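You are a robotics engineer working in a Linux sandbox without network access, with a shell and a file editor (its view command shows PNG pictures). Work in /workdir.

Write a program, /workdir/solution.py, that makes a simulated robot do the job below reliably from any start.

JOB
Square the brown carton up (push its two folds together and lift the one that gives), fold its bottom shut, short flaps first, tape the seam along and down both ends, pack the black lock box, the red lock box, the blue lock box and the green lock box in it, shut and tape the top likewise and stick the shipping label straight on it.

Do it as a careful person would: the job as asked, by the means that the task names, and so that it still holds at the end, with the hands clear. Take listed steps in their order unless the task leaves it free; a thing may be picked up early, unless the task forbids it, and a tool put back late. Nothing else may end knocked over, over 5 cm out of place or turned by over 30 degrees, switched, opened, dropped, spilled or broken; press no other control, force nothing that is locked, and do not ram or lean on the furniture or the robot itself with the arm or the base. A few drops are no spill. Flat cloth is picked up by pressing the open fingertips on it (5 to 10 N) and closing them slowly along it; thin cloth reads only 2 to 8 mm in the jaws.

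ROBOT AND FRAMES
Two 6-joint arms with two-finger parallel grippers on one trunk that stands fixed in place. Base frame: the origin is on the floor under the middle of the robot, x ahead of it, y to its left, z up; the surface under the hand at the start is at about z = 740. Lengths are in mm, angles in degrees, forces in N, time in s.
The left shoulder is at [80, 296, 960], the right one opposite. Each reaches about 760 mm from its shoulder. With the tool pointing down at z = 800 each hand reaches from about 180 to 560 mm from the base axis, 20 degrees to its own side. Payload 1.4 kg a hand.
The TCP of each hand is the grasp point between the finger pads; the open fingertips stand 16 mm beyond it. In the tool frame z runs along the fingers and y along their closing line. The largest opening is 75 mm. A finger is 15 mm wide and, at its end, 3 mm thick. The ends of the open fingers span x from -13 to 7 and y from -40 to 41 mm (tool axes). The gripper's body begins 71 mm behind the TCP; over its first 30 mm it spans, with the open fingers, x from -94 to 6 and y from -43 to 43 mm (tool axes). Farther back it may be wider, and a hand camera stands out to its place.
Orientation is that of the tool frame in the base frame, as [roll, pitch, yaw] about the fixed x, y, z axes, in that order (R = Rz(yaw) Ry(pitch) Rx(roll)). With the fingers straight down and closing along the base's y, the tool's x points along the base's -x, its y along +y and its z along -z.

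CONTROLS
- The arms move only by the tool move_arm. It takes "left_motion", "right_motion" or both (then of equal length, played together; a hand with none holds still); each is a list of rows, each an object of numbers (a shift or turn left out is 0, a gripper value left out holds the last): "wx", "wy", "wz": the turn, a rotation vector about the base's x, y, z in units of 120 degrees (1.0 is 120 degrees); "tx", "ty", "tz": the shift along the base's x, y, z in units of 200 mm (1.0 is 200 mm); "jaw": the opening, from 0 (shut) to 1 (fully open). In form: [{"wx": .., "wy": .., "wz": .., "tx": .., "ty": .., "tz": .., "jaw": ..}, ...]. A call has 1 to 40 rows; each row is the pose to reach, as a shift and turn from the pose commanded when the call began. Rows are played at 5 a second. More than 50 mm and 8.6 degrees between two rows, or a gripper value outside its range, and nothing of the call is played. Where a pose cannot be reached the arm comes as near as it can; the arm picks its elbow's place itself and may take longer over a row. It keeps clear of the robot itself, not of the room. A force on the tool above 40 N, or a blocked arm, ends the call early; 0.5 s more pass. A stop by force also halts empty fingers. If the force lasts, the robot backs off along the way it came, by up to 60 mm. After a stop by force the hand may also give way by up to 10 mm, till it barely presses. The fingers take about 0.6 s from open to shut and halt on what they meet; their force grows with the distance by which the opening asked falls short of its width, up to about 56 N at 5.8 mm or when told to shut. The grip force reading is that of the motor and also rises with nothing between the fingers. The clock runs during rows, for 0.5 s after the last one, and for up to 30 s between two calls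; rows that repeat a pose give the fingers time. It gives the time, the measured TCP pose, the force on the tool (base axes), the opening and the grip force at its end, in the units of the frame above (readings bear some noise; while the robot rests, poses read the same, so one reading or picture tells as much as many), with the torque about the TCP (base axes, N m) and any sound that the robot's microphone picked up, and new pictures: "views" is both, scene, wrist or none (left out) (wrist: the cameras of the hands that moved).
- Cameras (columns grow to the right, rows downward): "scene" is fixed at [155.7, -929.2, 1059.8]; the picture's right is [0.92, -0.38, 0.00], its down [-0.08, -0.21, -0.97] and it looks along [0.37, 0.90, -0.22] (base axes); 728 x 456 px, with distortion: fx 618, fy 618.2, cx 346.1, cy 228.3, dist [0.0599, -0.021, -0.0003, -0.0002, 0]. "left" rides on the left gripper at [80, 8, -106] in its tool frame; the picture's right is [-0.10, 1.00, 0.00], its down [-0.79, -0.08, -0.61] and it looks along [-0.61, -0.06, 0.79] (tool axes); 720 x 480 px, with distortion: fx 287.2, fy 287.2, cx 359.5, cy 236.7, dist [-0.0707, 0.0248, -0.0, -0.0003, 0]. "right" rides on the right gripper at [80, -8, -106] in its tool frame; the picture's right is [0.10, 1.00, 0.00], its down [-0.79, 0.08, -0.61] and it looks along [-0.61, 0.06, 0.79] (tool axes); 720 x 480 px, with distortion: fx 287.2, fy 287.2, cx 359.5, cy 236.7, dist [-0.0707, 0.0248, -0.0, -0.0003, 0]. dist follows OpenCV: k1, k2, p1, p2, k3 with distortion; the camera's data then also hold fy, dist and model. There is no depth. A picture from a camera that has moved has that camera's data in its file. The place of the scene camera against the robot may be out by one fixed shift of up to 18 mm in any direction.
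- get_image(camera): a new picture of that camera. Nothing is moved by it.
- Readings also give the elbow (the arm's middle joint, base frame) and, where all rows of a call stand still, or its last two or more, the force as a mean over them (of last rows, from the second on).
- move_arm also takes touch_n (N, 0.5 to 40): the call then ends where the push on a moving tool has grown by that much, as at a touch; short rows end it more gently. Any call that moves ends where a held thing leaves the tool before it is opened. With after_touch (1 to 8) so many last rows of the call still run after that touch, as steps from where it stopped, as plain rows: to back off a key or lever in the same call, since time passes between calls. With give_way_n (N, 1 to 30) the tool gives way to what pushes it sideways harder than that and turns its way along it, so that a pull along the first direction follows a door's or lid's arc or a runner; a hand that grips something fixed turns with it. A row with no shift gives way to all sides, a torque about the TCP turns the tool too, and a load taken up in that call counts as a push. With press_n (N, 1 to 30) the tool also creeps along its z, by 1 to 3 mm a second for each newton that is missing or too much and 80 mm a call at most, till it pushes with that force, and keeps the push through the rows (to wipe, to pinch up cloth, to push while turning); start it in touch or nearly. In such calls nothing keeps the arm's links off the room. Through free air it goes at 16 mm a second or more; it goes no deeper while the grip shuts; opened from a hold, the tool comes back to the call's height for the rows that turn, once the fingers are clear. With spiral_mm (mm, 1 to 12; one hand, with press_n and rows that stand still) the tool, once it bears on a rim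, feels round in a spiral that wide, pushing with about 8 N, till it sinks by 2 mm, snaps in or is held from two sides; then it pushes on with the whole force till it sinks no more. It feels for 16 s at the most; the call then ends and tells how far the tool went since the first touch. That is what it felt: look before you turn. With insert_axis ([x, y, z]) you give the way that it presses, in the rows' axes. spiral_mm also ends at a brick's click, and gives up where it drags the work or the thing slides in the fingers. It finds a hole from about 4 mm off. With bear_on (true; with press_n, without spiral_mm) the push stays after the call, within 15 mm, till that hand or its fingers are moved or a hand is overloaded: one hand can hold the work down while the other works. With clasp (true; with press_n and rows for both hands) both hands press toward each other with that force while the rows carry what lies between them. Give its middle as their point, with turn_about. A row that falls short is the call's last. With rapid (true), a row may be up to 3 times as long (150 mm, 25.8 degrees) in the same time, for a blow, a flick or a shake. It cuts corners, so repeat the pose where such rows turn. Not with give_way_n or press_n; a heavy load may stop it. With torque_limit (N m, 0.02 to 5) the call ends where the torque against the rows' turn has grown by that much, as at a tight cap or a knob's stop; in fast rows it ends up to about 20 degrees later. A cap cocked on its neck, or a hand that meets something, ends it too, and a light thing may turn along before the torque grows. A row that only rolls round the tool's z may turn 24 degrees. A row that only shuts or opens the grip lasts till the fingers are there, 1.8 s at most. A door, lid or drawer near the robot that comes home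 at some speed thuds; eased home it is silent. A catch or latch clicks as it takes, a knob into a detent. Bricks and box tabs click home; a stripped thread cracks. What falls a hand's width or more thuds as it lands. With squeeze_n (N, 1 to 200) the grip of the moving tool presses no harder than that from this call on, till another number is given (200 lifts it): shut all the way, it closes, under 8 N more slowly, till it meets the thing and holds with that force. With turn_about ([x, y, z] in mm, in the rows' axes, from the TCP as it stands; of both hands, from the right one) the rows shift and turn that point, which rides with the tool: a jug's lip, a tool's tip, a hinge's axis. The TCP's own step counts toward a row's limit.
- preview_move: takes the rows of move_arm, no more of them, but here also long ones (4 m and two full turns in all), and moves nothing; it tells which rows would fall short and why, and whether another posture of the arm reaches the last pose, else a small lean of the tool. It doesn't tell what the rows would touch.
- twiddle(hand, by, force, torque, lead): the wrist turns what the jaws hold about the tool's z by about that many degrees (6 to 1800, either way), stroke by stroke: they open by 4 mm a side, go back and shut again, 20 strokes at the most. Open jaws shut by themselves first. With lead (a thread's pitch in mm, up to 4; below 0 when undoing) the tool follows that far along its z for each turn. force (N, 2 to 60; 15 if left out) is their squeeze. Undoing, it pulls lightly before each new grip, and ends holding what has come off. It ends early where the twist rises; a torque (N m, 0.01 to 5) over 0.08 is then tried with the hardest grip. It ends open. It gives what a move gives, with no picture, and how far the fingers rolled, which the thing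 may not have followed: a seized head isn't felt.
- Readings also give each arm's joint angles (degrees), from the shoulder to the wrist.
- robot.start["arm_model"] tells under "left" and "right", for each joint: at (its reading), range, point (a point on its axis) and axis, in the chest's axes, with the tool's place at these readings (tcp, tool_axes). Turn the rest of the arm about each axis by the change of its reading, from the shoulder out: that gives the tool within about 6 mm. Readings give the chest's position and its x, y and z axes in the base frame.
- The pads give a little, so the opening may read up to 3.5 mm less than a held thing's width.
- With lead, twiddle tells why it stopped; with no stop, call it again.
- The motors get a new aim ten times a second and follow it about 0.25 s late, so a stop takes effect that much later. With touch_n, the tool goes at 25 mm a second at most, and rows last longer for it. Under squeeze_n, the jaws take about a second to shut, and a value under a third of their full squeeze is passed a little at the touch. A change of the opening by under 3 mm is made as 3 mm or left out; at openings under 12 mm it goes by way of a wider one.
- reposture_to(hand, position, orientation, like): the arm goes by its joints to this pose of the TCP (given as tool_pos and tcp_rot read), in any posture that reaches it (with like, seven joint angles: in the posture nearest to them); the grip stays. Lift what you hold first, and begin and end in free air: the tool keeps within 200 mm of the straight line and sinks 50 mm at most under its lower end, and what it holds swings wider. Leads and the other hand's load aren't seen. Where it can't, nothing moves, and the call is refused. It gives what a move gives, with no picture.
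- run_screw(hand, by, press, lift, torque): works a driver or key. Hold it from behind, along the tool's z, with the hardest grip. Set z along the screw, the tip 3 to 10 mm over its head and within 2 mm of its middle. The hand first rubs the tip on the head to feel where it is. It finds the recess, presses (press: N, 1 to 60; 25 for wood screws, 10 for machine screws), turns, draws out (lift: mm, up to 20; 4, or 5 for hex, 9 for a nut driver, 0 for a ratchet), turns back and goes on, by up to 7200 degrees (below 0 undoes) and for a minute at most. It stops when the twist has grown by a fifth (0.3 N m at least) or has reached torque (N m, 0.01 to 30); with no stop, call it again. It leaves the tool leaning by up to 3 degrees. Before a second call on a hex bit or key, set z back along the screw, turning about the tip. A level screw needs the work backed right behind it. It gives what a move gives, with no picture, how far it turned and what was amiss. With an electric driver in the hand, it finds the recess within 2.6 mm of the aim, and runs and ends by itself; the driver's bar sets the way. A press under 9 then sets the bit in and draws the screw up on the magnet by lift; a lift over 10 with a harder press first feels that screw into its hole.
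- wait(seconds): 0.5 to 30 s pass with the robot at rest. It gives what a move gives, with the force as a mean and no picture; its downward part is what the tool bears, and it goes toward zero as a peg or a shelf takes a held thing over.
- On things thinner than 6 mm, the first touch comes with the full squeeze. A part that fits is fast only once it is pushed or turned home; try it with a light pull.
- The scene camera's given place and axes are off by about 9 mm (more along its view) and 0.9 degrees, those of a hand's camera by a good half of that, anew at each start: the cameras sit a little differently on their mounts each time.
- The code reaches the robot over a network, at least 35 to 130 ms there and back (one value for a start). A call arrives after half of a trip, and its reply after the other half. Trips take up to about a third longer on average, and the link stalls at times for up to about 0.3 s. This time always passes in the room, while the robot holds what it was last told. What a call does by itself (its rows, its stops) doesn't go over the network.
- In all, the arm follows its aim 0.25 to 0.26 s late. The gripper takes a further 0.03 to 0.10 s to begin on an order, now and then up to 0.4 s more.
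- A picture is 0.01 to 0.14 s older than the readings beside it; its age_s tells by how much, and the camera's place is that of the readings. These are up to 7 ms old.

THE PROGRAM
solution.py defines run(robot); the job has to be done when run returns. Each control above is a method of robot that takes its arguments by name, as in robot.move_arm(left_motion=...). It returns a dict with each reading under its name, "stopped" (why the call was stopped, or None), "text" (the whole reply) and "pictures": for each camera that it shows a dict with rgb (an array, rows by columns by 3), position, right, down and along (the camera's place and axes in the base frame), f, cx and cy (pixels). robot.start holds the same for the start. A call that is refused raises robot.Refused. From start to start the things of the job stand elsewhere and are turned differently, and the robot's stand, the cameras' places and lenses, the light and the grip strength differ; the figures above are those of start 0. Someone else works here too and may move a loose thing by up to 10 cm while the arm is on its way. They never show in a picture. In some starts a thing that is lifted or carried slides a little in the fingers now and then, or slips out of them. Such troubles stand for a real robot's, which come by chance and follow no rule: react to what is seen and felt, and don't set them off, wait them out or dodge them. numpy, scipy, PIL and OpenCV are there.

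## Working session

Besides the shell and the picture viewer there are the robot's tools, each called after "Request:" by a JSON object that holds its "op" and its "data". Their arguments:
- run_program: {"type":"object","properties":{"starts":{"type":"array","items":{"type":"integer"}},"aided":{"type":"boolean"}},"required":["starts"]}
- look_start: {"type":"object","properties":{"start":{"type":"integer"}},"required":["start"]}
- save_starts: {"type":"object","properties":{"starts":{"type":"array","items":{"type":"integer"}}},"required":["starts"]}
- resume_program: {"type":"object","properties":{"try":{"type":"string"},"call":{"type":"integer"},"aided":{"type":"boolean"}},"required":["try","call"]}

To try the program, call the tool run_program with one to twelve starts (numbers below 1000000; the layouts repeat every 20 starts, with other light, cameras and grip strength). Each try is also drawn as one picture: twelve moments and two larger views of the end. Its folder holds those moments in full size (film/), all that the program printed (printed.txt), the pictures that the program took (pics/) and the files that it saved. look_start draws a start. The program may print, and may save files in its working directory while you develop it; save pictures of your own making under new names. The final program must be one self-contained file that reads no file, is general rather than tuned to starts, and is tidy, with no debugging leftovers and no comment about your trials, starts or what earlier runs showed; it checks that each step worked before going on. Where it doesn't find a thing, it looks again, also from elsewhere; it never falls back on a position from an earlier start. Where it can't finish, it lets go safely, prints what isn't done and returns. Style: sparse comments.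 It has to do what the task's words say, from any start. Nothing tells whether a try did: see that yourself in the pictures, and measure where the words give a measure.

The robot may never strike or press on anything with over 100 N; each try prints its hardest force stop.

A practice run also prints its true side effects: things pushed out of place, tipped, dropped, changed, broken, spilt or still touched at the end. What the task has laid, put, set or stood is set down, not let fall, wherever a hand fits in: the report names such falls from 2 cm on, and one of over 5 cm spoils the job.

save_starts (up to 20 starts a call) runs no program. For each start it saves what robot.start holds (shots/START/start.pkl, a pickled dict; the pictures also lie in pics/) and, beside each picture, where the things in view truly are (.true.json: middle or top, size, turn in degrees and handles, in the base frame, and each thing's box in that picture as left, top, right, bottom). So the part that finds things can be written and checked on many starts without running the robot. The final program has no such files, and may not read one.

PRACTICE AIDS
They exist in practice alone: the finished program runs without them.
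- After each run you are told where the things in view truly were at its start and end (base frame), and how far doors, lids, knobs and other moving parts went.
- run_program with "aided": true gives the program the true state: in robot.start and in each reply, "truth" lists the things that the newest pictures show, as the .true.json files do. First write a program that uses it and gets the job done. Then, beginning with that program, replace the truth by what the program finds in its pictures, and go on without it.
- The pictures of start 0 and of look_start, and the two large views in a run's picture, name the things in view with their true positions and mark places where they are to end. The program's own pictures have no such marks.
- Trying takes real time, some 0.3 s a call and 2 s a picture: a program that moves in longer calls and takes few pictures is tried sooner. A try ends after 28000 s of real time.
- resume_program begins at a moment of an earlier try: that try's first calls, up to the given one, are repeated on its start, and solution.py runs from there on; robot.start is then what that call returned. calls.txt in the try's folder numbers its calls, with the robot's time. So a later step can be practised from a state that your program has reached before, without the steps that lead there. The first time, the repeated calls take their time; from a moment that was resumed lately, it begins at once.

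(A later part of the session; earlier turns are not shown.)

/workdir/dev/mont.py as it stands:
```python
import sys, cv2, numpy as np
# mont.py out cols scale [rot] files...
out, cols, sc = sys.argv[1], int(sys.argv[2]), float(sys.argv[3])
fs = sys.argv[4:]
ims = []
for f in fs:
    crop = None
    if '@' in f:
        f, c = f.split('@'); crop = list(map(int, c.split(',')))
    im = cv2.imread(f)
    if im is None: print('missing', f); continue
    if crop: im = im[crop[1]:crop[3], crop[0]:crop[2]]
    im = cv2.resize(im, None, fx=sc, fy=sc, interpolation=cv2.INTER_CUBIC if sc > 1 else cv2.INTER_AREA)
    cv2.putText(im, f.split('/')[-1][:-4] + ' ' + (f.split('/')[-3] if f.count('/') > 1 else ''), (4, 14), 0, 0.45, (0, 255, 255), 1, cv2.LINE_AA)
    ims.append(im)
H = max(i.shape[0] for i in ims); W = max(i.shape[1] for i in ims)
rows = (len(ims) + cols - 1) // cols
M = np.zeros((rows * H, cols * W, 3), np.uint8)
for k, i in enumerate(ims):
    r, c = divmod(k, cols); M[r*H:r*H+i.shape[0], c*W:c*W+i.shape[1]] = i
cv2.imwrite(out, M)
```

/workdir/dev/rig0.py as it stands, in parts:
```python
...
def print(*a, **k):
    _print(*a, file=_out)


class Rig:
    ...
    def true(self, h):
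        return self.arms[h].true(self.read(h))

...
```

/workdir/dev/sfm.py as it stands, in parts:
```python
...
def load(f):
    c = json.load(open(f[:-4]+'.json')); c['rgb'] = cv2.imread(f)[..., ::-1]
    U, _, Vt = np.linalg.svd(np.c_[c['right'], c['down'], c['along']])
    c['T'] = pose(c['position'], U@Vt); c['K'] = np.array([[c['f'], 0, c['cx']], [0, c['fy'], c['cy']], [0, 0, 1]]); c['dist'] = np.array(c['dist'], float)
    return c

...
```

```bash
cd /workdir; cat dev/rig0.py dev/e1.py dev/e_cal.py dev/build.sh dev/last.sh
```

```text
import pickle, time, signal


def _dog(*a):
    raise RuntimeError('watchdog')


try:
    signal.signal(signal.SIGVTALRM, _dog)
    signal.setitimer(signal.ITIMER_VIRTUAL, 240)
except ValueError:
    import threading, os
    def _watch():
        while time.process_time() < 240:
            time.sleep(5)
        print('watchdog', flush=True)
        os._exit(3)
    threading.Thread(target=_watch, daemon=True).start()
np.set_printoptions(precision=1, suppress=True, linewidth=200)


_out = open('out.txt', 'a', buffering=1)
_print = print


def print(*a, **k):
    _print(*a, file=_out)


class Rig:
    def __init__(self, robot, src=None, cal=None):
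        self.robot = robot
        self.now = robot.start
        self.aim = {h: self.read(h) for h in HANDS}
        self.log = []
        self.arms = {h: ArmModel(h) for h in HANDS}
        if src:
            self.log = [l for l in pickle.load(open(f'/workdir/runs/{src}/log.pkl', 'rb')) if l[2]['time'] <= self.now['time'] + .01]
            self.aim = dict(self.log[-1][1])
            print('resumed', self.log[-1][0], self.log[-1][2]['time'], self.now['time'], robot._n)
        if cal:
            for h, p in pickle.load(open(f'/workdir/dev/{cal}.pkl', 'rb')).items():
                self.arms[h].par = p

    def true(self, h):
        return self.arms[h].true(self.read(h))

    def want(self, h):
        return self.arms[h].true(self.aim[h])

    def view(self, h):
        v = View(self.now['pictures'][h], h, self.read(h), self.now[h + '_gripper_width'])
        v.T = self.arms[h].camera(v.read, v.told)
        return v

    def read(self, h):
        return pose(self.now[h + '_tool_pos'], Rotation.from_euler('xyz', self.now[h + '_tcp_rot'], degrees=True).as_matrix())

    def force(self, h):
        return np.array(self.now.get(h + '_mean force', self.now[h + '_contact_force']))

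    def line(self, h, goals, speed=200., spin=40.):
        out, A = [], self.want(h)
        for B in goals:
            d, a = apart(A, B)
            n = int(np.ceil(max(d / speed * 5, a / spin * 5, 1e-3)))
            out += [blend(A, B, (i + 1) / n) for i in range(n)]
            A = B
        for T in out:
            if self.arms[h].room(T) < 1:
                print('   !! tight', h, T[:3, 3], self.arms[h].joints(T)); break
        return [fk(h, self.arms[h].joints(T)) for T in out]

    def swing(self, h, B):
        q0, q1 = ik(h, self.aim[h])[0], self.arms[h].joints(B)
        if self.arms[h].room(B) < 1:
            print('   !! tight swing', h, q1)
        for n in range(1, 200):
            P = [fk(h, q0 + (q1 - q0) * i / n) for i in range(n + 1)]
            if all(np.all(np.array(apart(a, b)) < [45, 8.2]) for a, b in zip(P, P[1:])):
                return P[1:]

    def play(self, paths, jaw={}, hold=0, note='', **opts):
        n = max(len(p) for p in paths.values()) + hold
        paths = {h: list(p) + [p[-1]] * (n - len(p)) for h, p in paths.items()}
        views = opts.pop('views', None)
        for k in range(0, n, 40):
            args = dict(opts)
            for h, p in paths.items():
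                A = self.aim[h]
                rows = []
                for i, T in enumerate(p[k:k + 40]):
                    v = np.r_[rotvec(T[:3, :3] @ A[:3, :3].T) / 120, (T[:3, 3] - A[:3, 3]) / 200]
                    row = dict(zip(('wx', 'wy', 'wz', 'tx', 'ty', 'tz'), map(float, v)))
                    if h in jaw:
                        j = jaw[h] if np.isscalar(jaw[h]) else jaw[h][min(k + i, len(jaw[h]) - 1)]
                        row['jaw'] = float(np.clip(j / 75, 0, 1))
                    rows.append(row)
                args[h + '_motion'] = rows
            if views and k + 40 >= n:
                args['views'] = views
            t = time.time()
            self.now = self.robot.move_arm(**args)
            extra = [k_ + ': ' + str(v) for k_, v in self.now.items() if v and not any(s in k_ for s in (
                'tool_pos', 'tcp_rot', 'force', 'torque', 'width', 'joint', 'elbow', 'chest', 'text', 'time', 'truth', 'pictures'))]
            short = self.now['stopped'] or any('out of reach' in k_ for k_ in self.now)
            s = f"#{(self.log[-1][0] if self.log else 0) + 1} {note} t={self.now['time']} ({time.time() - t:.1f})"
            for h, p in paths.items():
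                self.aim[h] = p[min(k + 39, n - 1)]
                M = self.read(h)
                s += f" | {h[0]} {apply(self.true(h), TIP)} lag {self.aim[h][:3, 3] - M[:3, 3]} F {-felt(self, h)} w {self.now[h + '_gripper_width']}"
                if short or 'press_n' in opts or 'give_way_n' in opts:
                    self.aim[h] = M
            print(s, *extra)
            self.log.append(((self.log[-1][0] if self.log else 0) + 1, {h: self.aim[h].copy() for h in HANDS},
                             {k_: v for k_, v in self.now.items() if k_ != 'pictures'}))
            pickle.dump(self.log, open('log.pkl', 'wb'))
            if short:
                return False
        return True

    def go(self, speed=200., spin=40., jaw={}, hold=0, note='', left=None, right=None, **opts):
        goals = {h: g if isinstance(g, list) else [g] for h, g in (('left', left), ('right', right)) if g is not None}
        return self.play({h: self.line(h, g, speed, spin) for h, g in goals.items()}, jaw, hold, note, **opts)

    def truth(self):
        return {t['name'].replace('brown carton ', ''): t for t in self.now.get('truth', [])}

    def state(self):
        T = self.truth()
        c = T.get('brown carton')
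        print('    ', c and (c['centre'], c['yaw'], c['tilt']), {k.replace(' flap', ''): t['now'] for k, t in T.items() if 'now' in t})

    def sw(self, jaw={}, hold=0, note='', left=None, right=None, **opts):
        return self.play({h: self.swing(h, g) for h, g in (('left', left), ('right', right)) if g is not None}, jaw, hold, note, **opts)


def hp(x, y, z, yaw=0, tilt=0, side=0, roll=0):
    return pose([x, y, z], turn(Z, yaw) @ turn(X, side) @ turn(Y, -tilt) @ DOWN @ turn(Z, roll))


TIP = np.array([-1.5, 0, 16.5])


def tip(p, R, point=TIP):
    return pose(np.asarray(p, float) - R @ point, R)


def rot(yaw=0, tilt=0, side=0, roll=0):
    return turn(Z, yaw) @ turn(X, side) @ turn(Y, -tilt) @ DOWN @ turn(Z, roll)


KP = np.array([80., 80, 80, 10, 10, 10])


def pushed(g, h, T, F, point=TIP, torque=(0, 0, 0)):
    q = g.arms[h].joints(T)
    A, O = joint_axes(h, chain(h, q))
    tau = np.cross(A, apply(T, point) - O) @ F / 1000 + A @ torque
    return g.arms[h].true(fk(h, q + tau * (np.degrees(1 / KP) + g.arms[h].par[12:18])))


def felt(g, h, point=TIP):
    q = ik(h, g.read(h))[0]
    A, O = joint_axes(h, chain(h, q))
    J = np.cross(A, apply(g.read(h), point) - O) / 1000
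    w = 1 / np.array([.5, .9, .8, .14, .12, .11])
    return np.linalg.lstsq(J * w[:, None], KP * np.radians(ik(h, g.aim[h])[0] - q) * w, rcond=None)[0]


def run(robot):
    g = Rig(robot, '004_start1', 'cal1')
    C = pose([470, -23, 740], turn(Z, 8))   # x: toward the top flaps, y: toward fold A
    P = lambda x, y, z: apply(C, [x, y, z])
    u = C[:3, 1]
    RL, RR = rot(8, 10, -28), rot(8, 10, 12)
    g.sw(left=tip(P(0, 118, 70), RL), right=tip(P(0, -275, 70), RR), jaw={'left': 0, 'right': 0})
    g.go(left=tip(P(0, 117, -5), RL), right=tip(P(0, -270, -5), RR), speed=80, hold=1); g.state()
    A, B = tip(P(0, 113, -3), RL), tip(P(0, -263, 0), RR)
    g.go(left=pushed(g, 'left', A, -6 * u), right=pushed(g, 'right', B, 6 * u), speed=30, hold=1); g.state()
    B = tip(P(0, -263, 22), RR)
    for F in (10, 15, 20, 24, 28, 32, 36):
        g.go(left=pushed(g, 'left', A, -F * u), right=pushed(g, 'right', B, F * u), speed=30, spin=10, hold=4); g.state()
        if g.truth()['left wall']['now'] > 15 or g.now['stopped']:
            break
    g.go(right=g.want('right'), hold=1, views='both'); g.state()


LOOKS = [(330, 330, 1010, 0, 12, 0), (300, 400, 1000, 40, 15, 0), (330, 300, 980, -50, 20, 0), (400, 330, 940, -75, 40, 0),
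         (430, 200, 980, -20, 30, -25), (380, 60, 960, -30, 20, 10), (420, 120, 960, 35, 25, 0), (320, 120, 1030, -10, 30, 0),
         (330, 240, 920, 0, 25, -30)]


def run(robot):
    g = Rig(robot)
    views = [g.view(h) for h in HANDS]
    for i in range(9):
        goals = {}
        for h, k in (('right', i), ('left', (i + 5) % 9)):
            x, y, z, yaw, tilt, side = LOOKS[k]
            s = SIDE[h]
            goals[h] = hp(x, y * s, z, yaw * s, tilt, side * s)
        g.sw(**goals, hold=2, jaw={h: 0 for h in HANDS}, views='wrist')
        views += [g.view(h) for h in HANDS]
    pickle.dump([v.__dict__ for v in views], open('views.pkl', 'wb'))
    t = time.time()
    r = calibrate(views, g.arms)
    print(time.time() - t, r['per view'], r['fit'], len(r['points']))
    np.set_printoptions(precision=2)
    for i, h in enumerate(HANDS):
        print(h, g.arms[h].par, r['doubt'][i])
    pickle.dump({h: g.arms[h].par for h in HANDS}, open('cal.pkl', 'wb'))
#!/bin/bash
cd /workdir/dev; cat core.py vision.py rig0.py "$@" > ../solution.py; python3 -m py_compile ../solution.py
#!/bin/bash
# last.sh cols scale cam [crop]: montage of the last run's pictures and its log
cd /workdir; R=$(ls -dt runs/*/ | head -1); echo $R; cat $R/out.txt | cut -c1-330; tail -n 12 $R/printed.txt | cut -c1-300
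python3 dev/mont.py v/m.png ${1:-3} ${2:-0.66} $(ls $R/pics/*${3:-}.png | grep -v /000_ | sed "s/\$/${4:-}/")
```

View /workdir/start0/pics/000_scene.png

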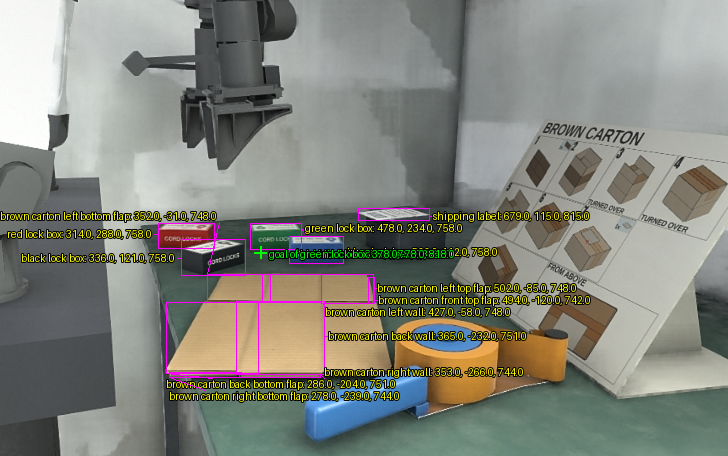

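```bash
cd /workdir; python3 - <<'E'
import json
for s in (1,):
  for cam in ('scene','left','right'):
    import glob
    f=glob.glob(f'shots/{s}/pics/*{cam}*.true.json')[0]
    d=json.load(open(f))
    print(cam)
    L = d if isinstance(d,list) else d.get('things',d)
    for t in L:
        print({k:v for k,v in t.items() if k!='box'})
E
cat dev/vision.py
```

```text
scene
{'name': 'brown carton', 'centre': [470.0, -23.0, 742.0], 'size': [220.0, 91.0, 4.0], 'yaw': -82.0, 'tilt': 0, 'foot_top_z': [740.0, 743.0]}
{'name': 'black lock box', 'centre': [268.0, 166.0, 758.0], 'size': [95.0, 56.0, 36.0], 'yaw': -104.0, 'tilt': 0, 'foot_top_z': [740.0, 776.0]}
{'name': 'brown carton inside', 'top': [430.0, -29.0, 818.0], 'size': [208.0, 138.0], 'yaw': -82.0}
{'name': 'red lock box', 'centre': [314.0, 290.0, 758.0], 'size': [95.0, 56.0, 36.0], 'yaw': 99.0, 'tilt': 0, 'foot_top_z': [740.0, 776.0]}
{'name': 'blue lock box', 'centre': [472.0, 174.0, 758.0], 'size': [95.0, 56.0, 36.0], 'yaw': 136.0, 'tilt': 0, 'foot_top_z': [740.0, 776.0]}
{'name': 'green lock box', 'centre': [455.0, 325.0, 758.0], 'size': [95.0, 56.0, 36.0], 'yaw': 154.0, 'tilt': 0, 'foot_top_z': [740.0, 776.0]}
{'name': 'shipping label', 'centre': [630.0, 228.0, 815.0], 'size': [76.0, 114.0, 0.0], 'yaw': -102.0, 'tilt': 0, 'foot_top_z': [814.0, 816.0]}
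{'name': 'brown carton left bottom flap', 'centre': [385.0, 0.0, 748.0], 'handles': [[359.0, -28.0, 749.0]], 'moves': 'turns', 'axis': [0.15, -0.99, 0.03], 'pivot': [423.0, 6.0, 748.0], 'now': 0.0, 'shut_open': [90.0, 0.0]}
{'name': 'brown carton front bottom flap', 'centre': [387.0, -35.0, 742.0], 'handles': [[352.0, -4.0, 742.0]], 'moves': 'turns', 'axis': [-0.15, 0.99, 0.0], 'pivot': [424.0, -30.0, 742.0], 'now': 0.0, 'shut_open': [90.0, 0.0]}
{'name': 'brown carton left wall', 'centre': [465.0, 12.0, 748.0], 'moves': 'turns', 'axis': [-0.99, -0.15, 0.0], 'pivot': [475.0, -62.0, 749.0], 'now': 2.0, 'shut_open': [90.0, 0.0]}
{'name': 'brown carton back bottom flap', 'centre': [409.0, -183.0, 751.0], 'handles': [[384.0, -223.0, 751.0]], 'moves': 'turns', 'axis': [0.15, -0.99, 0.0], 'pivot': [446.0, -178.0, 751.0], 'now': 0.0, 'shut_open': [90.0, 0.0]}
{'name': 'brown carton back wall', 'centre': [492.0, -171.0, 751.0], 'moves': 'turns', 'axis': [-0.99, -0.15, 0.0], 'pivot': [508.0, -280.0, 749.0], 'now': 178.0, 'shut_open': [90.0, 0.0]}
{'name': 'brown carton left top flap', 'centre': [544.0, 23.0, 748.0], 'handles': [[573.0, 28.0, 748.0]], 'moves': 'turns', 'axis': [-0.15, 0.99, -0.03], 'pivot': [506.0, 18.0, 748.0], 'now': 0.0, 'shut_open': [90.0, 0.0]}
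{'name': 'brown carton front top flap', 'centre': [553.0, -11.0, 742.0], 'handles': [[582.0, -6.0, 742.0]], 'moves': 'turns', 'axis': [0.15, -0.99, 0.0], 'pivot': [515.0, -16.0, 742.0], 'now': 0.0, 'shut_open': [90.0, 0.0]}
{'name': 'brown carton back top flap', 'centre': [574.0, -159.0, 751.0], 'handles': [[604.0, -155.0, 751.0]], 'moves': 'turns', 'axis': [-0.15, 0.99, 0.0], 'pivot': [537.0, -165.0, 751.0], 'now': 0.0, 'shut_open': [90.0, 0.0]}
{'name': 'blue tape gun', 'centre': [391.0, -359.0, 769.0], 'size': [307.0, 125.0, 58.0], 'yaw': 5.0, 'tilt': 0, 'foot_top_z': [740.0, 798.0], 'handles': [[299.0, -386.0, 769.0]]}
left
{'name': 'brown carton', 'centre': [470.0, -23.0, 742.0], 'size': [220.0, 91.0, 4.0], 'yaw': -82.0, 'tilt': 0, 'foot_top_z': [740.0, 743.0]}
{'name': 'black lock box', 'centre': [268.0, 166.0, 758.0], 'size': [95.0, 56.0, 36.0], 'yaw': -104.0, 'tilt': 0, 'foot_top_z': [740.0, 776.0]}
{'name': 'brown carton inside', 'top': [430.0, -29.0, 818.0], 'size': [208.0, 138.0], 'yaw': -82.0}
{'name': 'red lock box', 'centre': [314.0, 290.0, 758.0], 'size': [95.0, 56.0, 36.0], 'yaw': 99.0, 'tilt': 0, 'foot_top_z': [740.0, 776.0]}
{'name': 'blue lock box', 'centre': [472.0, 174.0, 758.0], 'size': [95.0, 56.0, 36.0], 'yaw': 136.0, 'tilt': 0, 'foot_top_z': [740.0, 776.0]}
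{'name': 'green lock box', 'centre': [455.0, 325.0, 758.0], 'size': [95.0, 56.0, 36.0], 'yaw': 154.0, 'tilt': 0, 'foot_top_z': [740.0, 776.0]}
{'name': 'shipping label', 'centre': [630.0, 228.0, 815.0], 'size': [76.0, 114.0, 0.0], 'yaw': -102.0, 'tilt': 0, 'foot_top_z': [814.0, 816.0]}
{'name': 'brown carton left bottom flap', 'centre': [385.0, 0.0, 748.0], 'handles': [[359.0, -28.0, 749.0]], 'moves': 'turns', 'axis': [0.15, -0.99, 0.03], 'pivot': [423.0, 6.0, 748.0], 'now': 0.0, 'shut_open': [90.0, 0.0]}
{'name': 'brown carton front bottom flap', 'centre': [387.0, -35.0, 742.0], 'handles': [[352.0, -4.0, 742.0]], 'moves': 'turns', 'axis': [-0.15, 0.99, 0.0], 'pivot': [424.0, -30.0, 742.0], 'now': 0.0, 'shut_open': [90.0, 0.0]}
{'name': 'brown carton left wall', 'centre': [465.0, 12.0, 748.0], 'moves': 'turns', 'axis': [-0.99, -0.15, 0.0], 'pivot': [475.0, -62.0, 749.0], 'now': 2.0, 'shut_open': [90.0, 0.0]}
{'name': 'brown carton back bottom flap', 'centre': [409.0, -183.0, 751.0], 'handles': [[384.0, -223.0, 751.0]], 'moves': 'turns', 'axis': [0.15, -0.99, 0.0], 'pivot': [446.0, -178.0, 751.0], 'now': 0.0, 'shut_open': [90.0, 0.0]}
{'name': 'brown carton back wall', 'centre': [492.0, -171.0, 751.0], 'moves': 'turns', 'axis': [-0.99, -0.15, 0.0], 'pivot': [508.0, -280.0, 749.0], 'now': 178.0, 'shut_open': [90.0, 0.0]}
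{'name': 'brown carton left top flap', 'centre': [544.0, 23.0, 748.0], 'handles': [[573.0, 28.0, 748.0]], 'moves': 'turns', 'axis': [-0.15, 0.99, -0.03], 'pivot': [506.0, 18.0, 748.0], 'now': 0.0, 'shut_open': [90.0, 0.0]}
{'name': 'brown carton front top flap', 'centre': [553.0, -11.0, 742.0], 'handles': [[582.0, -6.0, 742.0]], 'moves': 'turns', 'axis': [0.15, -0.99, 0.0], 'pivot': [515.0, -16.0, 742.0], 'now': 0.0, 'shut_open': [90.0, 0.0]}
{'name': 'brown carton back top flap', 'centre': [574.0, -159.0, 751.0], 'handles': [[604.0, -155.0, 751.0]], 'moves': 'turns', 'axis': [-0.15, 0.99, 0.0], 'pivot': [537.0, -165.0, 751.0], 'now': 0.0, 'shut_open': [90.0, 0.0]}
{'name': 'blue tape gun', 'centre': [391.0, -359.0, 769.0], 'size': [307.0, 125.0, 58.0], 'yaw': 5.0, 'tilt': 0, 'foot_top_z': [740.0, 798.0], 'handles': [[299.0, -386.0, 769.0]]}
right
{'name': 'brown carton', 'centre': [470.0, -23.0, 742.0], 'size': [220.0, 91.0, 4.0], 'yaw': -82.0, 'tilt': 0, 'foot_top_z': [740.0, 743.0]}
{'name': 'black lock box', 'centre': [268.0, 166.0, 758.0], 'size': [95.0, 56.0, 36.0], 'yaw': -104.0, 'tilt': 0, 'foot_top_z': [740.0, 776.0]}
{'name': 'brown carton inside', 'top': [430.0, -29.0, 818.0], 'size': [208.0, 138.0], 'yaw': -82.0}
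{'name': 'red lock box', 'centre': [314.0, 290.0, 758.0], 'size': [95.0, 56.0, 36.0], 'yaw': 99.0, 'tilt': 0, 'foot_top_z': [740.0, 776.0]}
{'name': 'blue lock box', 'centre': [472.0, 174.0, 758.0], 'size': [95.0, 56.0, 36.0], 'yaw': 136.0, 'tilt': 0, 'foot_top_z': [740.0, 776.0]}
{'name': 'green lock box', 'centre': [455.0, 325.0, 758.0], 'size': [95.0, 56.0, 36.0], 'yaw': 154.0, 'tilt': 0, 'foot_top_z': [740.0, 776.0]}
{'name': 'shipping label', 'centre': [630.0, 228.0, 815.0], 'size': [76.0, 114.0, 0.0], 'yaw': -102.0, 'tilt': 0, 'foot_top_z': [814.0, 816.0]}
{'name': 'brown carton left bottom flap', 'centre': [385.0, 0.0, 748.0], 'handles': [[359.0, -28.0, 749.0]], 'moves': 'turns', 'axis': [0.15, -0.99, 0.03], 'pivot': [423.0, 6.0, 748.0], 'now': 0.0, 'shut_open': [90.0, 0.0]}
{'name': 'brown carton front bottom flap', 'centre': [387.0, -35.0, 742.0], 'handles': [[352.0, -4.0, 742.0]], 'moves': 'turns', 'axis': [-0.15, 0.99, 0.0], 'pivot': [424.0, -30.0, 742.0], 'now': 0.0, 'shut_open': [90.0, 0.0]}
{'name': 'brown carton left wall', 'centre': [465.0, 12.0, 748.0], 'moves': 'turns', 'axis': [-0.99, -0.15, 0.0], 'pivot': [475.0, -62.0, 749.0], 'now': 2.0, 'shut_open': [90.0, 0.0]}
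{'name': 'brown carton back bottom flap', 'centre': [409.0, -183.0, 751.0], 'handles': [[384.0, -223.0, 751.0]], 'moves': 'turns', 'axis': [0.15, -0.99, 0.0], 'pivot': [446.0, -178.0, 751.0], 'now': 0.0, 'shut_open': [90.0, 0.0]}
{'name': 'brown carton back wall', 'centre': [492.0, -171.0, 751.0], 'moves': 'turns', 'axis': [-0.99, -0.15, 0.0], 'pivot': [508.0, -280.0, 749.0], 'now': 178.0, 'shut_open': [90.0, 0.0]}
{'name': 'brown carton left top flap', 'centre': [544.0, 23.0, 748.0], 'handles': [[573.0, 28.0, 748.0]], 'moves': 'turns', 'axis': [-0.15, 0.99, -0.03], 'pivot': [506.0, 18.0, 748.0], 'now': 0.0, 'shut_open': [90.0, 0.0]}
{'name': 'brown carton front top flap', 'centre': [553.0, -11.0, 742.0], 'handles': [[582.0, -6.0, 742.0]], 'moves': 'turns', 'axis': [0.15, -0.99, 0.0], 'pivot': [515.0, -16.0, 742.0], 'now': 0.0, 'shut_open': [90.0, 0.0]}
{'name': 'brown carton back top flap', 'centre': [574.0, -159.0, 751.0], 'handles': [[604.0, -155.0, 751.0]], 'moves': 'turns', 'axis': [-0.15, 0.99, 0.0], 'pivot': [537.0, -165.0, 751.0], 'now': 0.0, 'shut_open': [90.0, 0.0]}
{'name': 'blue tape gun', 'centre': [391.0, -359.0, 769.0], 'size': [307.0, 125.0, 58.0], 'yaw': 5.0, 'tilt': 0, 'foot_top_z': [740.0, 798.0], 'handles': [[299.0, -386.0, 769.0]]}


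TABLE = 740.


def finger_hulls(width):
    out = []
    for s in (1, -1):
        y = s * width / 2
        out.append(np.array([[x, y + s * t, z] for x, t, z in (
            (5, 0, 17), (-8, 0, 17), (5, 3, 17), (-8, 3, 17), (8, 0, -66), (8, 29, -66), (-60, 0, -60), (-60, 29, -60))]))
    return out


class View:
    """One picture with its camera's pose in the base frame."""

    def __init__(self, pic, hand=None, read=None, width=75.):
        U, _, Vt = np.linalg.svd(np.c_[pic['right'], pic['down'], pic['along']])
        self.told = pose(pic['position'], U @ Vt)
        self.T = self.told
        self.rgb = np.ascontiguousarray(pic['rgb'][..., :3])
        self.f = np.array([pic['f'], pic.get('fy', pic['f'])])
        self.c = np.array([pic['cx'], pic['cy']])
        self.dist = np.array(pic.get('dist', [0] * 5), float)
        self.hand, self.read = hand, read
        self.free = np.full(self.rgb.shape[:2], 255, np.uint8)
        if hand:
            self.hide(read, finger_hulls(width), 7)
            self.free[355:] = 0

    def hide(self, T, hulls, margin=0):
        for pts in hulls:
            P = apply(T, pts)
            a = np.linspace(0, 1, 9)[:, None, None, None]
            u = self.project((P[:, None] * a + P[None] * (1 - a)).reshape(-1, 3))
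            u = u[u[:, 0] > -5e3]
            if len(u) > 2:
                hull = cv2.convexHull(u.astype(np.int32))
                cv2.fillConvexPoly(self.free, hull, 0)
                if margin:
                    cv2.polylines(self.free, [hull], True, 0, 2 * margin)

    def project(self, P):
        Q = (np.asarray(P, float) - self.T[:3, 3]) @ self.T[:3, :3]
        x = Q[..., :2] / np.maximum(Q[..., 2:], 1)
        r2 = (x * x).sum(-1, keepdims=True)
        k = self.dist
        u = x * (1 + r2 * (k[0] + r2 * k[1])) * self.f + self.c
        u[(r2[..., 0] > (5 if self.hand else 1.3)) | (Q[..., 2] < 10)] = -1e4
        return u

    def rays(self, u):
        K = np.array([[self.f[0], 0, self.c[0]], [0, self.f[1], self.c[1]], [0, 0, 1]])
        x = cv2.undistortPointsIter(np.asarray(u, float).reshape(-1, 1, 2), K, self.dist, None, None, (3, 30, 1e-6))[:, 0]
        return np.c_[x, np.ones(len(x))] @ self.T[:3, :3].T

    def on_level(self, u, z):
        d = self.rays(u)
        return self.T[:3, 3] + d * (z - self.T[2, 3]) / np.minimum(d[:, 2:], -1e-3)

    def sample(self, P, image=None):
        u = self.project(P).astype(np.float32)
        shape = u.shape[:-1]
        u = u.reshape(-1, shape[-1], 2)
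        val = cv2.remap(self.rgb if image is None else image, u, None, cv2.INTER_LINEAR)
        return val.reshape(shape + val.shape[2:]), cv2.remap(self.free, u, None, cv2.INTER_NEAREST).reshape(shape) > 0


def level_grid(z, step, lo=(50, -700), hi=(950, 560)):
    x, y = np.meshgrid(np.arange(lo[0], hi[0], step), np.arange(hi[1], lo[1], -step))
    return np.dstack([x, y, np.full(x.shape, z)]).astype(float)


def features(view, grid, sift):
    grey, seen = view.sample(grid, cv2.cvtColor(view.rgb, cv2.COLOR_RGB2GRAY))
    grey = (255 * (grey / 255.) ** .7).astype(np.uint8)
    keys, desc = sift.detectAndCompute(grey, cv2.erode(seen.astype(np.uint8), np.ones((11, 11))))
    if len(keys) < 10:
        return None
    pt = np.array([k.pt for k in keys]) - .25
    P = grid[0, 0] + pt[:, :1] * (grid[0, 1] - grid[0, 0]) + pt[:, 1:] * (grid[1, 0] - grid[0, 0])
    Q = apply(inv(view.T), P)
    return P, Q[:, :2] / Q[:, 2:], desc


def feature_tracks(views):
    grid, sift, matcher = level_grid(765, 1.), cv2.SIFT_create(1200, contrastThreshold=.015), cv2.BFMatcher()
    found = [features(v, grid, sift) for v in views]
    group = {}
    for i, a in enumerate(found):
        for j, b in enumerate(found[:i]):
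            if a is None or b is None:
                continue
            pairs = np.array([(m.queryIdx, m.trainIdx) for m, n in matcher.knnMatch(a[2], b[2], 2)
                              if m.distance < .72 * n.distance], int).reshape(-1, 2)
            pairs = pairs[np.linalg.norm(a[0][pairs[:, 0]] - b[0][pairs[:, 1]], axis=1) < 160]
            if len(pairs) < 12:
                continue
            good = cv2.findEssentialMat(a[1][pairs[:, 0]], b[1][pairs[:, 1]], np.eye(3), cv2.RANSAC, .999, .003)[1]
            if good is None or good.sum() < 10:
                continue
            for m, n in pairs[good.ravel() > 0]:
                both = group.get((i, m), {(i, m)}) | group.get((j, n), {(j, n)})
                if len({k for k, _ in both}) == len(both):
                    group.update({k: both for k in both})
    tracks = [sorted(t) for k, t in group.items() if k == min(t) and len(t) >= 3]
    cam = np.array([i for t in tracks for i, _ in t], int)
    point = np.array([n for n, t in enumerate(tracks) for _ in t], int)
    seen = np.array([found[i][1][k] for t in tracks for i, k in t])
    return cam, point, seen, np.array([np.mean([found[i][0][k] for i, k in t], 0) for t in tracks])


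def known_levels(P, usable):
    """Heights of the points that lie on the box tops or the label, NaN for the others."""
    levels = np.array([TABLE + 36, TABLE + 75.3])
    slopes = np.radians(np.arange(-2.4, 2.5, .2))
    best = (-1, None)
    for a in slopes:
        for b in slopes:
            z = P[:, 2] - a * (P[:, 0] - 450) - b * (P[:, 1] - 100)
            off = np.abs(z[None, :, None] - np.arange(-20, 20, .7)[:, None, None] - levels)
            score = (np.exp(-off.min(2) ** 2 / 3) * usable).sum(1)
            if score.max() > best[0]:
                best = (score.max(), off[score.argmax()])
    return np.where(usable & (best[1].min(1) < 2.5), levels[best[1].argmin(1)], np.nan)


def calibrate(views, arms):
    """Bundle adjustment of the hand pictures, with the cameras tied to the arm models."""
    cam, point, seen, P = feature_tracks(views)
    if len(P) < 60:
        return None
    n, m, k = len(views), len(P), len(ArmModel.MEAN)
    slack = np.zeros((n, 6))
    spread = np.r_[ArmModel.SPREAD, ArmModel.SPREAD, np.tile([.12] * 3 + [.6] * 3, n)]
    level = np.full(m, np.nan)
    M, G, drift = np.c_[np.zeros((6 * n, 2 * k)), np.eye(6 * n)], np.zeros((n, 3, 2 * k + 6 * n)), np.zeros((n, 3))
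    share = np.array([[v.hand == h for v in views] for h in HANDS], float)
    share /= share.sum(1, keepdims=True)
    for it in range(40):
        for i, v in enumerate(views):
            arm = arms[v.hand]
            T, tip = arm.camera(v.read, v.told), arm.true(v.read)[:3, 3]
            drift[i] = tip - v.read[:3, 3]
            for j in range(k if it % 10 == 0 else 0):
                arm.par[j] += .01
                B, column = arm.camera(v.read, v.told), HANDS.index(v.hand) * k + j
                G[i, :, column] = 100 * (arm.true(v.read)[:3, 3] - tip)
                arm.par[j] -= .01
                M[6 * i:6 * i + 6, column] = 100 * np.r_[rotvec(B[:3, :3] @ T[:3, :3].T), B[:3, 3] - T[:3, 3]]
            v.T = pose(T[:3, 3] + slack[i, 3:], turn(slack[i, :3]) @ T[:3, :3])
        T = np.array([v.T for v in views])[cam]
        D = P[point] - T[:, :3, 3]
        Q = np.einsum('nij,ni->nj', T[:, :3, :3], D)
        Q[:, 2] = np.maximum(Q[:, 2], 30)
        r = 287 * (Q[:, :2] / Q[:, 2:] - seen)
        w = 6 / (1 + (r * r).sum(1) / max(.5, 25 * .8 ** it) ** 2)
        Jq = np.zeros((len(r), 2, 3))
        Jq[:, 0, 0] = Jq[:, 1, 1] = 287 / Q[:, 2]
        Jq[:, :, 2] = -287 * Q[:, :2] / Q[:, 2:] ** 2
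        Jp = Jq @ T[:, :3, :3].transpose(0, 2, 1)
        Jc = np.concatenate([np.radians(np.cross(Jp, D[:, None])), -Jp], 2)
        Wc, Wp = (w[:, None, None] * J.transpose(0, 2, 1) for J in (Jc, Jp))
        U, V, W = np.zeros((n, 6, n, 6)), np.tile(np.eye(3) * 1e-4, (m, 1, 1)), np.zeros((n, 6, m, 3))
        gc, gp = np.zeros((n, 6)), np.zeros((m, 3))
        np.add.at(U, (cam, slice(None), cam), Wc @ Jc)
        np.add.at(V, point, Wp @ Jp)
        W[cam, :, point] = Wc @ Jp
        np.add.at(gc, cam, (Wc @ r[..., None])[..., 0])
        np.add.at(gp, point, (Wp @ r[..., None])[..., 0])
        sound = np.bincount(point, np.linalg.norm(r, axis=1) < 1.2, m) >= 3
        if it == 26:
            level = known_levels(P, sound)
        dz = np.nan_to_num(P[:, 2] - level)
        wz = np.isfinite(level) / (1 + dz ** 2 / max(1, 15 * .6 ** (it - 26)) ** 2)
        V[:, 2, 2] += wz
        gp[:, 2] += wz * dz
        V, W = np.linalg.inv(V), W.reshape(6 * n, m, 3)
        WV = np.einsum('apj,pjk->apk', W, V).reshape(6 * n, -1)
        W = W.reshape(6 * n, -1)
        H = M.T @ (U.reshape(6 * n, -1) - WV @ W.T) @ M + np.diag(spread ** -2)
        mean = np.einsum('hn,nij->hij', share, G).reshape(6, -1) / 5
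        H += mean.T @ mean
        off = np.concatenate([arms[h].par - ArmModel.MEAN for h in HANDS] + [slack.ravel()])
        step = -np.linalg.solve(H, M.T @ (gc.ravel() - WV @ gp.ravel()) + off / spread ** 2 + mean.T @ (share @ drift).ravel() / 5)
        P = P - np.einsum('pjk,pk->pj', V, gp + (W.T @ M @ step).reshape(m, 3))
        for i, h in enumerate(HANDS):
            arms[h].par += step[i * k:i * k + k]
        slack += step[2 * k:].reshape(n, 6)
    good = np.linalg.norm(r, axis=1) < 1.2
    return {'points': P[sound], 'levelled': np.isfinite(level).sum(), 'per view': np.bincount(cam, good, n), 'fit': good.mean(),
            'doubt': np.sqrt(np.diag(np.linalg.inv(H)))[:2 * k].reshape(2, k), 'slack': slack}
```

```bash
cd /workdir; cat runs/005_start1/out.txt | cut -c1-260; echo; cat runs/006_start1/out.txt | cut -c1-260; ls runs/006_start1 runs/006_start1/film
```

```text
resumed 9 23.9 23.9 1
#10  t=25.7 (1.9) | l [453.8 103.8 831.5] lag [-6.  -1.5 -8.5] [0.4 0.8 0.3] F [-0.6  0.9  2.4] w 0.0 | r [ 506.7 -305.2  823.4] lag [-1.5  0.2 -0.3] [0.6 0.2 0.3] F [-12.1   5.2   0.3] w 0.0
#11  t=27.5 (3.9) | l [453.1 101.6 762.2] lag [-5.  -1.3 -7.2] [0.5 0.7 0.3] F [-1.   0.8  2.8] w 0.0 | r [ 508.3 -302.8  763.7] lag [-3.8  2.7 -8.6] [0.8 0.7 0. ] F [-1.4 -0.2  2. ] w 0.0
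     ([470.0, -23.0, 742.0], -82.0, 0) {'left wall': 2.0, 'left top': 0.0, 'left bottom': 0.0, 'right top': -0.0, 'back wall': 178.0, 'front bottom': 0.0, 'back bottom': 0.0, 'back top': 0.0}
#12  t=28.9 (2.1) | l [448.8  94.1 758.6] lag [ 0.5 -1.7 -3.5] [ 0.5 -0.2  0.5] F [-1.8  1.5  2.1] w 0.0 | r [ 501.8 -289.7  759.8] lag [ 0.3  7.5 -4.8] [ 0.6 -0.7  0.7] F [ 5.6 -3.6  3. ] w 0.0
     ([470.0, -22.0, 742.0], -82.0, 0) {'left wall': 2.0, 'left bottom': 0.0, 'left top': 0.0, 'back wall': 178.0, 'right top': -0.0, 'back bottom': 0.0, 'front bottom': 0.0, 'back top': 0.0}
#13  t=30.3 (3.6) | r [ 502.  -288.   772.7] lag [-0.7 10.6 11.6] [0.9 0.1 0.5] F [ 3.3 -3.6 -2.5] w 0.0
     ([470.0, -21.0, 745.0], -81.0, 2) {'left wall': 2.0, 'right bottom': -0.0, 'left bottom': 0.0, 'left top': 0.0, 'back wall': 178.0, 'right top': -0.0, 'back bottom': 0.0, 'front bottom': 0.0}
#14  t=32.5 (5.2) | r [ 510.9 -275.4  832.8] lag [-14.4  30.7   9.7] [4.3 3.4 1. ] F [ 4.5 -7.1 -0.5] w 0.0
     ([474.0, -18.0, 762.0], -80.0, 11) {'left wall': 2.0, 'right wall': 2.0, 'left bottom': 0.0, 'right bottom': -0.0, 'left top': 0.0, 'back wall': 178.0, 'right top': -0.0, 'front bottom': 0.0}
#15  t=34.5 (5.7) | r [ 523.7 -249.3  875.3] lag [-35.7  63.4   3.6] [10.2  8.1  3.5] F [  9.4 -15.2   4.2] w 0.0
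     ([479.0, -6.0, 775.0], -77.0, 18) {'left wall': 2.1, 'right wall': 2.1, 'left bottom': 0.0, 'right bottom': -0.0, 'left top': 0.0, 'back wall': 177.9, 'right top': -0.0, 'front bottom': 0.0, 'back bottom': 0.0}
#16  t=36.1 (5.0) | r [ 546.5 -226.8  891.7] lag [-65.   85.4  -7.8] [13.3 14.4  6.6] F [  7.1 -17.5   5.3] w 0.0
     ([486.0, 4.0, 780.0], -72.0, 20) {'left wall': 2.2, 'right wall': 2.2, 'left bottom': 0.0, 'right bottom': -0.0, 'left top': 0.0, 'back wall': 177.8, 'right top': -0.0, 'front bottom': 0.0, 'back bottom': 0.0}
#17  t=39.8 (8.8) | r [ 501.8 -235.3  909. ] lag [-19.9  33.8   6.2] [7.1 5.1 2.2] F [ 0.6 -6.   0.8] w 0.0
     ([471.0, 4.0, 785.0], -80.0, 23) {'left wall': 2.3, 'right wall': 2.3, 'left bottom': 0.0, 'left top': 0.0, 'right bottom': -0.0, 'back wall': 177.7, 'right top': -0.0, 'front bottom': 0.0, 'front top': 0.0}
#18  t=43.6 (5.6) | r [ 501.3 -235.3  909.4] lag [-19.4  33.8   5.9] [7.  5.  2.3] F [ 0.6 -6.5  1.3] w 0.0
     ([471.0, 4.0, 785.0], -80.0, 23) {'left wall': 2.3, 'right wall': 2.3, 'left bottom': 0.0, 'left top': 0.0, 'right bottom': -0.0, 'back wall': 177.7, 'right top': -0.0, 'front bottom': 0.0, 'front top': 0.0}

resumed 9 23.9 23.9 1
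#10  t=25.5 (1.6) | l [459.1  94.7 818.4] lag [-5.6 -1.  -8.3] F [-1.1  2.2  4. ] w 0.0 | r [ 508.8 -292.4  816.1] lag [-0.4 -2.9 -6. ] F [-0.   0.3  1.6] w 0.0
#11  t=27.4 (1.8) | l [458.1  92.7 742.8] lag [-4.4  0.  -7.7] F [-0.9  1.8  3.5] w 0.0 | r [ 511.5 -288.5  745.6] lag [ -3.8  -1.7 -10.5] F [-0.7 -0.2  4.2] w 0.0
     ([470.0, -23.0, 742.0], -82.0, 0) {'left wall': 2.0, 'right bottom': -0.0, 'left top': 0.0, 'right top': -0.0, 'left bottom': 0.0, 'back wall': 178.0, 'back bottom': 0.0, 'back top': 0.0}
#12  t=29.8 (5.5) | l [458.1  62.8 753. ] lag [ 2.6 -5.   2.9] F [-0.2  1.1 -0.4] w 0.0 | r [ 498.3 -251.4  742.2] lag [-3.1  4.5  1.5] F [ 0.5 -0.8 -1. ] w 0.0
     ([468.0, 8.0, 742.0], -83.0, 0) {'left wall': 2.0, 'left bottom': 0.0, 'left top': 0.0, 'front bottom': 0.0, 'right bottom': -0.0, 'back wall': 178.0, 'front top': 0.0, 'right top': -0.0}
#13  t=32.4 (4.4) | l [461.5  40.5 768. ] lag [ 1.7 -3.3  2.2] F [-0.2  0.8  0.1] w 0.0 | r [ 484.3 -225.9  760.3] lag [2.4 2.9 9.8] F [ 0.2  0.3 -2.8] w 0.0
     ([467.0, 24.0, 742.0], -86.0, 0) {'left wall': 2.0, 'left bottom': 0.0, 'front bottom': 0.0, 'left top': 0.0, 'front top': 0.0, 'right bottom': -0.0, 'back wall': 178.0, 'right top': -0.0, 'back bottom': 0.0}
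#14  t=34.8 (2.2) | l [460.4  16.3 783.8] lag [ 3.3 -3.4  5.4] F [-0.3  0.5 -0.4] w 0.0 | r [ 475.5 -197.3  770.9] lag [-0.   2.7  6.5] F [ 0.  -0.1 -1.2] w 0.0
     ([467.0, 24.0, 742.0], -86.0, 0) {'left wall': 2.0, 'back wall': 178.0, 'left bottom': 0.0, 'front bottom': 0.0, 'right bottom': -0.0, 'left top': 0.0, 'right top': -0.0, 'front top': 0.0, 'back bottom': 0.0}
#15  t=37.2 (2.7) | l [457.9  -4.2 799.3] lag [ 3.7 -5.6  9.9] F [-0.3  1.  -0.7] w 0.0 | r [ 466.9 -171.7  780.7] lag [-3.3  3.9  5.9] F [ 0.4 -0.5 -1. ] w 0.0
     ([467.0, 24.0, 742.0], -86.0, 0) {'back wall': 178.0, 'left wall': 2.0, 'right bottom': -0.0, 'back bottom': 0.0, 'front bottom': 0.0, 'left bottom': 0.0, 'right top': -0.0, 'front top': 0.0, 'back top': 0.0}
#16  t=39.4 (1.9) | l [456.6 -20.3 814.8] lag [ 1.4 -6.6 11. ] F [-0.4  1.7 -0.5] w 0.0 | r [ 457.1 -150.9  790.3] lag [-3.3  3.6  5. ] F [ 0.4 -0.6 -0.6] w 0.0
     ([467.0, 24.0, 742.0], -86.0, 0) {'back wall': 178.0, 'right bottom': -0.0, 'back bottom': 0.0, 'left wall': 2.0, 'front bottom': 0.0, 'left bottom': 0.0, 'right top': -0.0, 'back top': 0.0, 'front top': 0.0}
#17  t=41.5 (2.1) | l [449.7 -38.4 829.7] lag [ 3.1 -4.3 13. ] F [-0.4  0.7 -1.1] w 0.0 | r [ 448.3 -130.8  801.2] lag [-4.4  2.8  3.9] F [ 0.6 -0.6 -0.4] w 0.0
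     ([467.0, 24.0, 742.0], -86.0, 0) {'back wall': 178.0, 'back bottom': 0.0, 'right bottom': -0.0, 'front bottom': 0.0, 'left wall': 2.0, 'back top': 0.0, 'right top': -0.0, 'left bottom': 0.0, 'front top': 0.0}
#18  t=43.7 (2.4) | l [444.  -52.3 846. ] lag [ 2.1 -5.  13.9] F [-0.3  1.1 -0.8] w 0.0 | r [ 437.8 -113.4  811.8] lag [-3.7  3.4  4. ] F [ 0.5 -0.8 -0.3] w 0.0
     ([467.0, 24.0, 742.0], -86.0, 0) {'back wall': 178.0, 'back bottom': 0.0, 'right bottom': -0.0, 'front bottom': 0.0, 'back top': 0.0, 'left wall': 2.0, 'right top': -0.0, 'left bottom': 0.0, 'front top': 0.0}
#19  t=46.0 (2.1) | l [437.2 -66.4 863.6] lag [ 0.7 -3.9 13.4] F [ 0.1  0.5 -1.3] w 0.0 | r [427.8 -96.3 823.4] lag [-3.4  3.2  4.1] F [ 0.6 -0.8 -0.5] w 0.0
     ([467.0, 24.0, 742.0], -86.0, 0) {'back bottom': 0.0, 'back wall': 178.0, 'right bottom': -0.0, 'front bottom': 0.0, 'back top': 0.0, 'right top': -0.0, 'left wall': 2.0, 'left bottom': 0.0, 'front top': 0.0}
#20  t=46.9 (2.2) | r [427.7 -96.3 823.4] lag [-3.3  3.2  4.1] F [ 0.6 -0.8 -0.5] w 0.0
     ([467.0, 24.0, 742.0], -86.0, 0) {'back bottom': 0.0, 'back wall': 178.0, 'right bottom': -0.0, 'front bottom': 0.0, 'back top': 0.0, 'right top': -0.0, 'left wall': 2.0, 'left bottom': 0.0, 'front top': 0.0}
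runs/006_start1:
calls.txt
film
film.png
log.pkl
out.txt
pics
printed.txt
solution.py

runs/006_start1/film:
00_21s.png
01_21s.png
02_27s.png
03_27s.png
04_35s.png
05_35s.png
06_42s.png
07_42s.png
08_47s.png
09_47s.png
10_47s.png
11_47s.png
```

```bash
cd /workdir; cat dev/fr.py dev/mont.py dev/lib.py; python3 - <<'E'
import pickle
L=pickle.load(open('/workdir/runs/006_start1/log.pkl','rb'))
print({k:v for k,v in L[-1][2].items() if k not in('truth',)})
E
```

```text
exec(open('/workdir/dev/lib.py').read())
np.set_printoptions(precision=2)
for run in sys.argv[1:]:
  L=pickle.load(open(f'runs/{run}/log.pkl','rb'))
  for h in HANDS:
    D=[];S=[]
    for k,(n,aim,r) in enumerate(L):
        if k==0: continue
        M=pose(r[h+'_tool_pos'],Rotation.from_euler('xyz',r[h+'_tcp_rot'],degrees=True).as_matrix())
        S.append(ik(h,aim[h])[0]-ik(h,L[k-1][1][h])[0]); D.append(ik(h,aim[h])[0]-ik(h,M)[0])
    D=np.array(D);S=np.array(S)
    if abs(S).sum()<100: continue
    out=[]
    for j in range(6):
        m=abs(S[:,j])>3
        x=np.linalg.lstsq(np.c_[np.sign(S[m,j]),np.ones(m.sum())],D[m,j],rcond=None)[0]
        out.append(np.r_[x,np.std(D[m,j]-x[0]*np.sign(S[m,j]))])
    print(run,h,*out)
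import sys, cv2, numpy as np
# mont.py out cols scale [rot] files...
out, cols, sc = sys.argv[1], int(sys.argv[2]), float(sys.argv[3])
fs = sys.argv[4:]
ims = []
for f in fs:
    crop = None
    if '@' in f:
        f, c = f.split('@'); crop = list(map(int, c.split(',')))
    im = cv2.imread(f)
    if im is None: print('missing', f); continue
    if crop: im = im[crop[1]:crop[3], crop[0]:crop[2]]
    im = cv2.resize(im, None, fx=sc, fy=sc, interpolation=cv2.INTER_CUBIC if sc > 1 else cv2.INTER_AREA)
    cv2.putText(im, f.split('/')[-1][:-4] + ' ' + (f.split('/')[-3] if f.count('/') > 1 else ''), (4, 14), 0, 0.45, (0, 255, 255), 1, cv2.LINE_AA)
    ims.append(im)
H = max(i.shape[0] for i in ims); W = max(i.shape[1] for i in ims)
rows = (len(ims) + cols - 1) // cols
M = np.zeros((rows * H, cols * W, 3), np.uint8)
for k, i in enumerate(ims):
    r, c = divmod(k, cols); M[r*H:r*H+i.shape[0], c*W:c*W+i.shape[1]] = i
cv2.imwrite(out, M)
import pickle, json, glob, sys, os
exec(open('/workdir/dev/core.py').read()); exec(open('/workdir/dev/vision.py').read())
np.set_printoptions(precision=1, suppress=True, linewidth=200)
def arms_of(par):
    A={h:ArmModel(h) for h in HANDS}
    for h in HANDS: A[h].par=par[h]
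    return A
def load_views(f, arms=None):
    out=[]
    for d in pickle.load(open(f,'rb')):
        v=View.__new__(View); v.__dict__.update(d)
        if arms and v.hand: v.T=arms[v.hand].camera(v.read,v.told)
        out.append(v)
    return out
def truth0(s):
    T={}
    for c in ['scene','left','right']:
        for t in json.load(open(f'/workdir/shots/{s%20}/pics/000_{c}.true.json'))['things']: T[t['name']]=t
    return T
def mosaic(views,z,step=1.,lo=(50,-700),hi=(950,560)):
    G=level_grid(z,step,lo,hi); S=[v.sample(G) for v in views]
    I=np.array([np.where(m[...,None],a,np.nan) for a,m in S],np.float32)
    import warnings; warnings.simplefilter('ignore')
    return np.nan_to_num(np.nanmedian(I,0)).astype(np.uint8), G
{'stopped': None, 'text': "time: 46.9\nleft_tool_pos: [433.5, -52.7, 871.6]\nleft_tcp_rot: [-114.0, 23.0, 174.1]\nleft_contact_force: [0.9, 0.3, -2.8]\nleft_torque: [0.03, -0.01, 0.05]\nleft_gripper_width: 0.0\nleft_finger_force: 44.3\nleft_joint angles: [26.7, 42.2, 0.0, 100.6, -14.5, 37.1, 32.8]\nleft_elbow: [235.9, 210.9, 1155.9]\nright_tool_pos: [427.7, -107.5, 833.9]\nright_tcp_rot: [126.8, -5.3, -171.5]\nright_contact_force: [3.7, -1.3, -0.3]\nright_torque: [-0.05, -0.09, 0.07]\nright_gripper_width: 0.0\nright_finger_force: 43.9\nright_joint angles: [8.9, 52.3, 0.0, 79.4, 53.1, 36.7, 0.5]\nright_elbow: [286.0, -265.0, 1121.0]\nright joints allow a turn about the tool's z of: [120.0, -120.0]\nchest position: [0.0, -0.1, 959.9]\nchest axes: [[1.0, 0.0, 0.0], [0.0, 1.0, 0.0], [0.0, 0.0, 1.0]]", 'time': 46.9, 'left_tool_pos': [433.5, -52.7, 871.6], 'left_tcp_rot': [-114.0, 23.0, 174.1], 'left_contact_force': [0.9, 0.3, -2.8], 'left_torque': [0.03, -0.01, 0.05], 'left_gripper_width': 0.0, 'left_finger_force': 44.3, 'left_joint angles': [26.7,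 42.2, 0.0, 100.6, -14.5, 37.1, 32.8], 'left_elbow': [235.9, 210.9, 1155.9], 'right_tool_pos': [427.7, -107.5, 833.9], 'right_tcp_rot': [126.8, -5.3, -171.5], 'right_contact_force': [3.7, -1.3, -0.3], 'right_torque': [-0.05, -0.09, 0.07], 'right_gripper_width': 0.0, 'right_finger_force': 43.9, 'right_joint angles': [8.9, 52.3, 0.0, 79.4, 53.1, 36.7, 0.5], 'right_elbow': [286.0, -265.0, 1121.0], "right joints allow a turn about the tool's z of": [120.0, -120.0], 'chest position': [0.0, -0.1, 959.9], 'chest axes': [[1.0, 0.0, 0.0], [0.0, 1.0, 0.0], [0.0, 0.0, 1.0]]}
```

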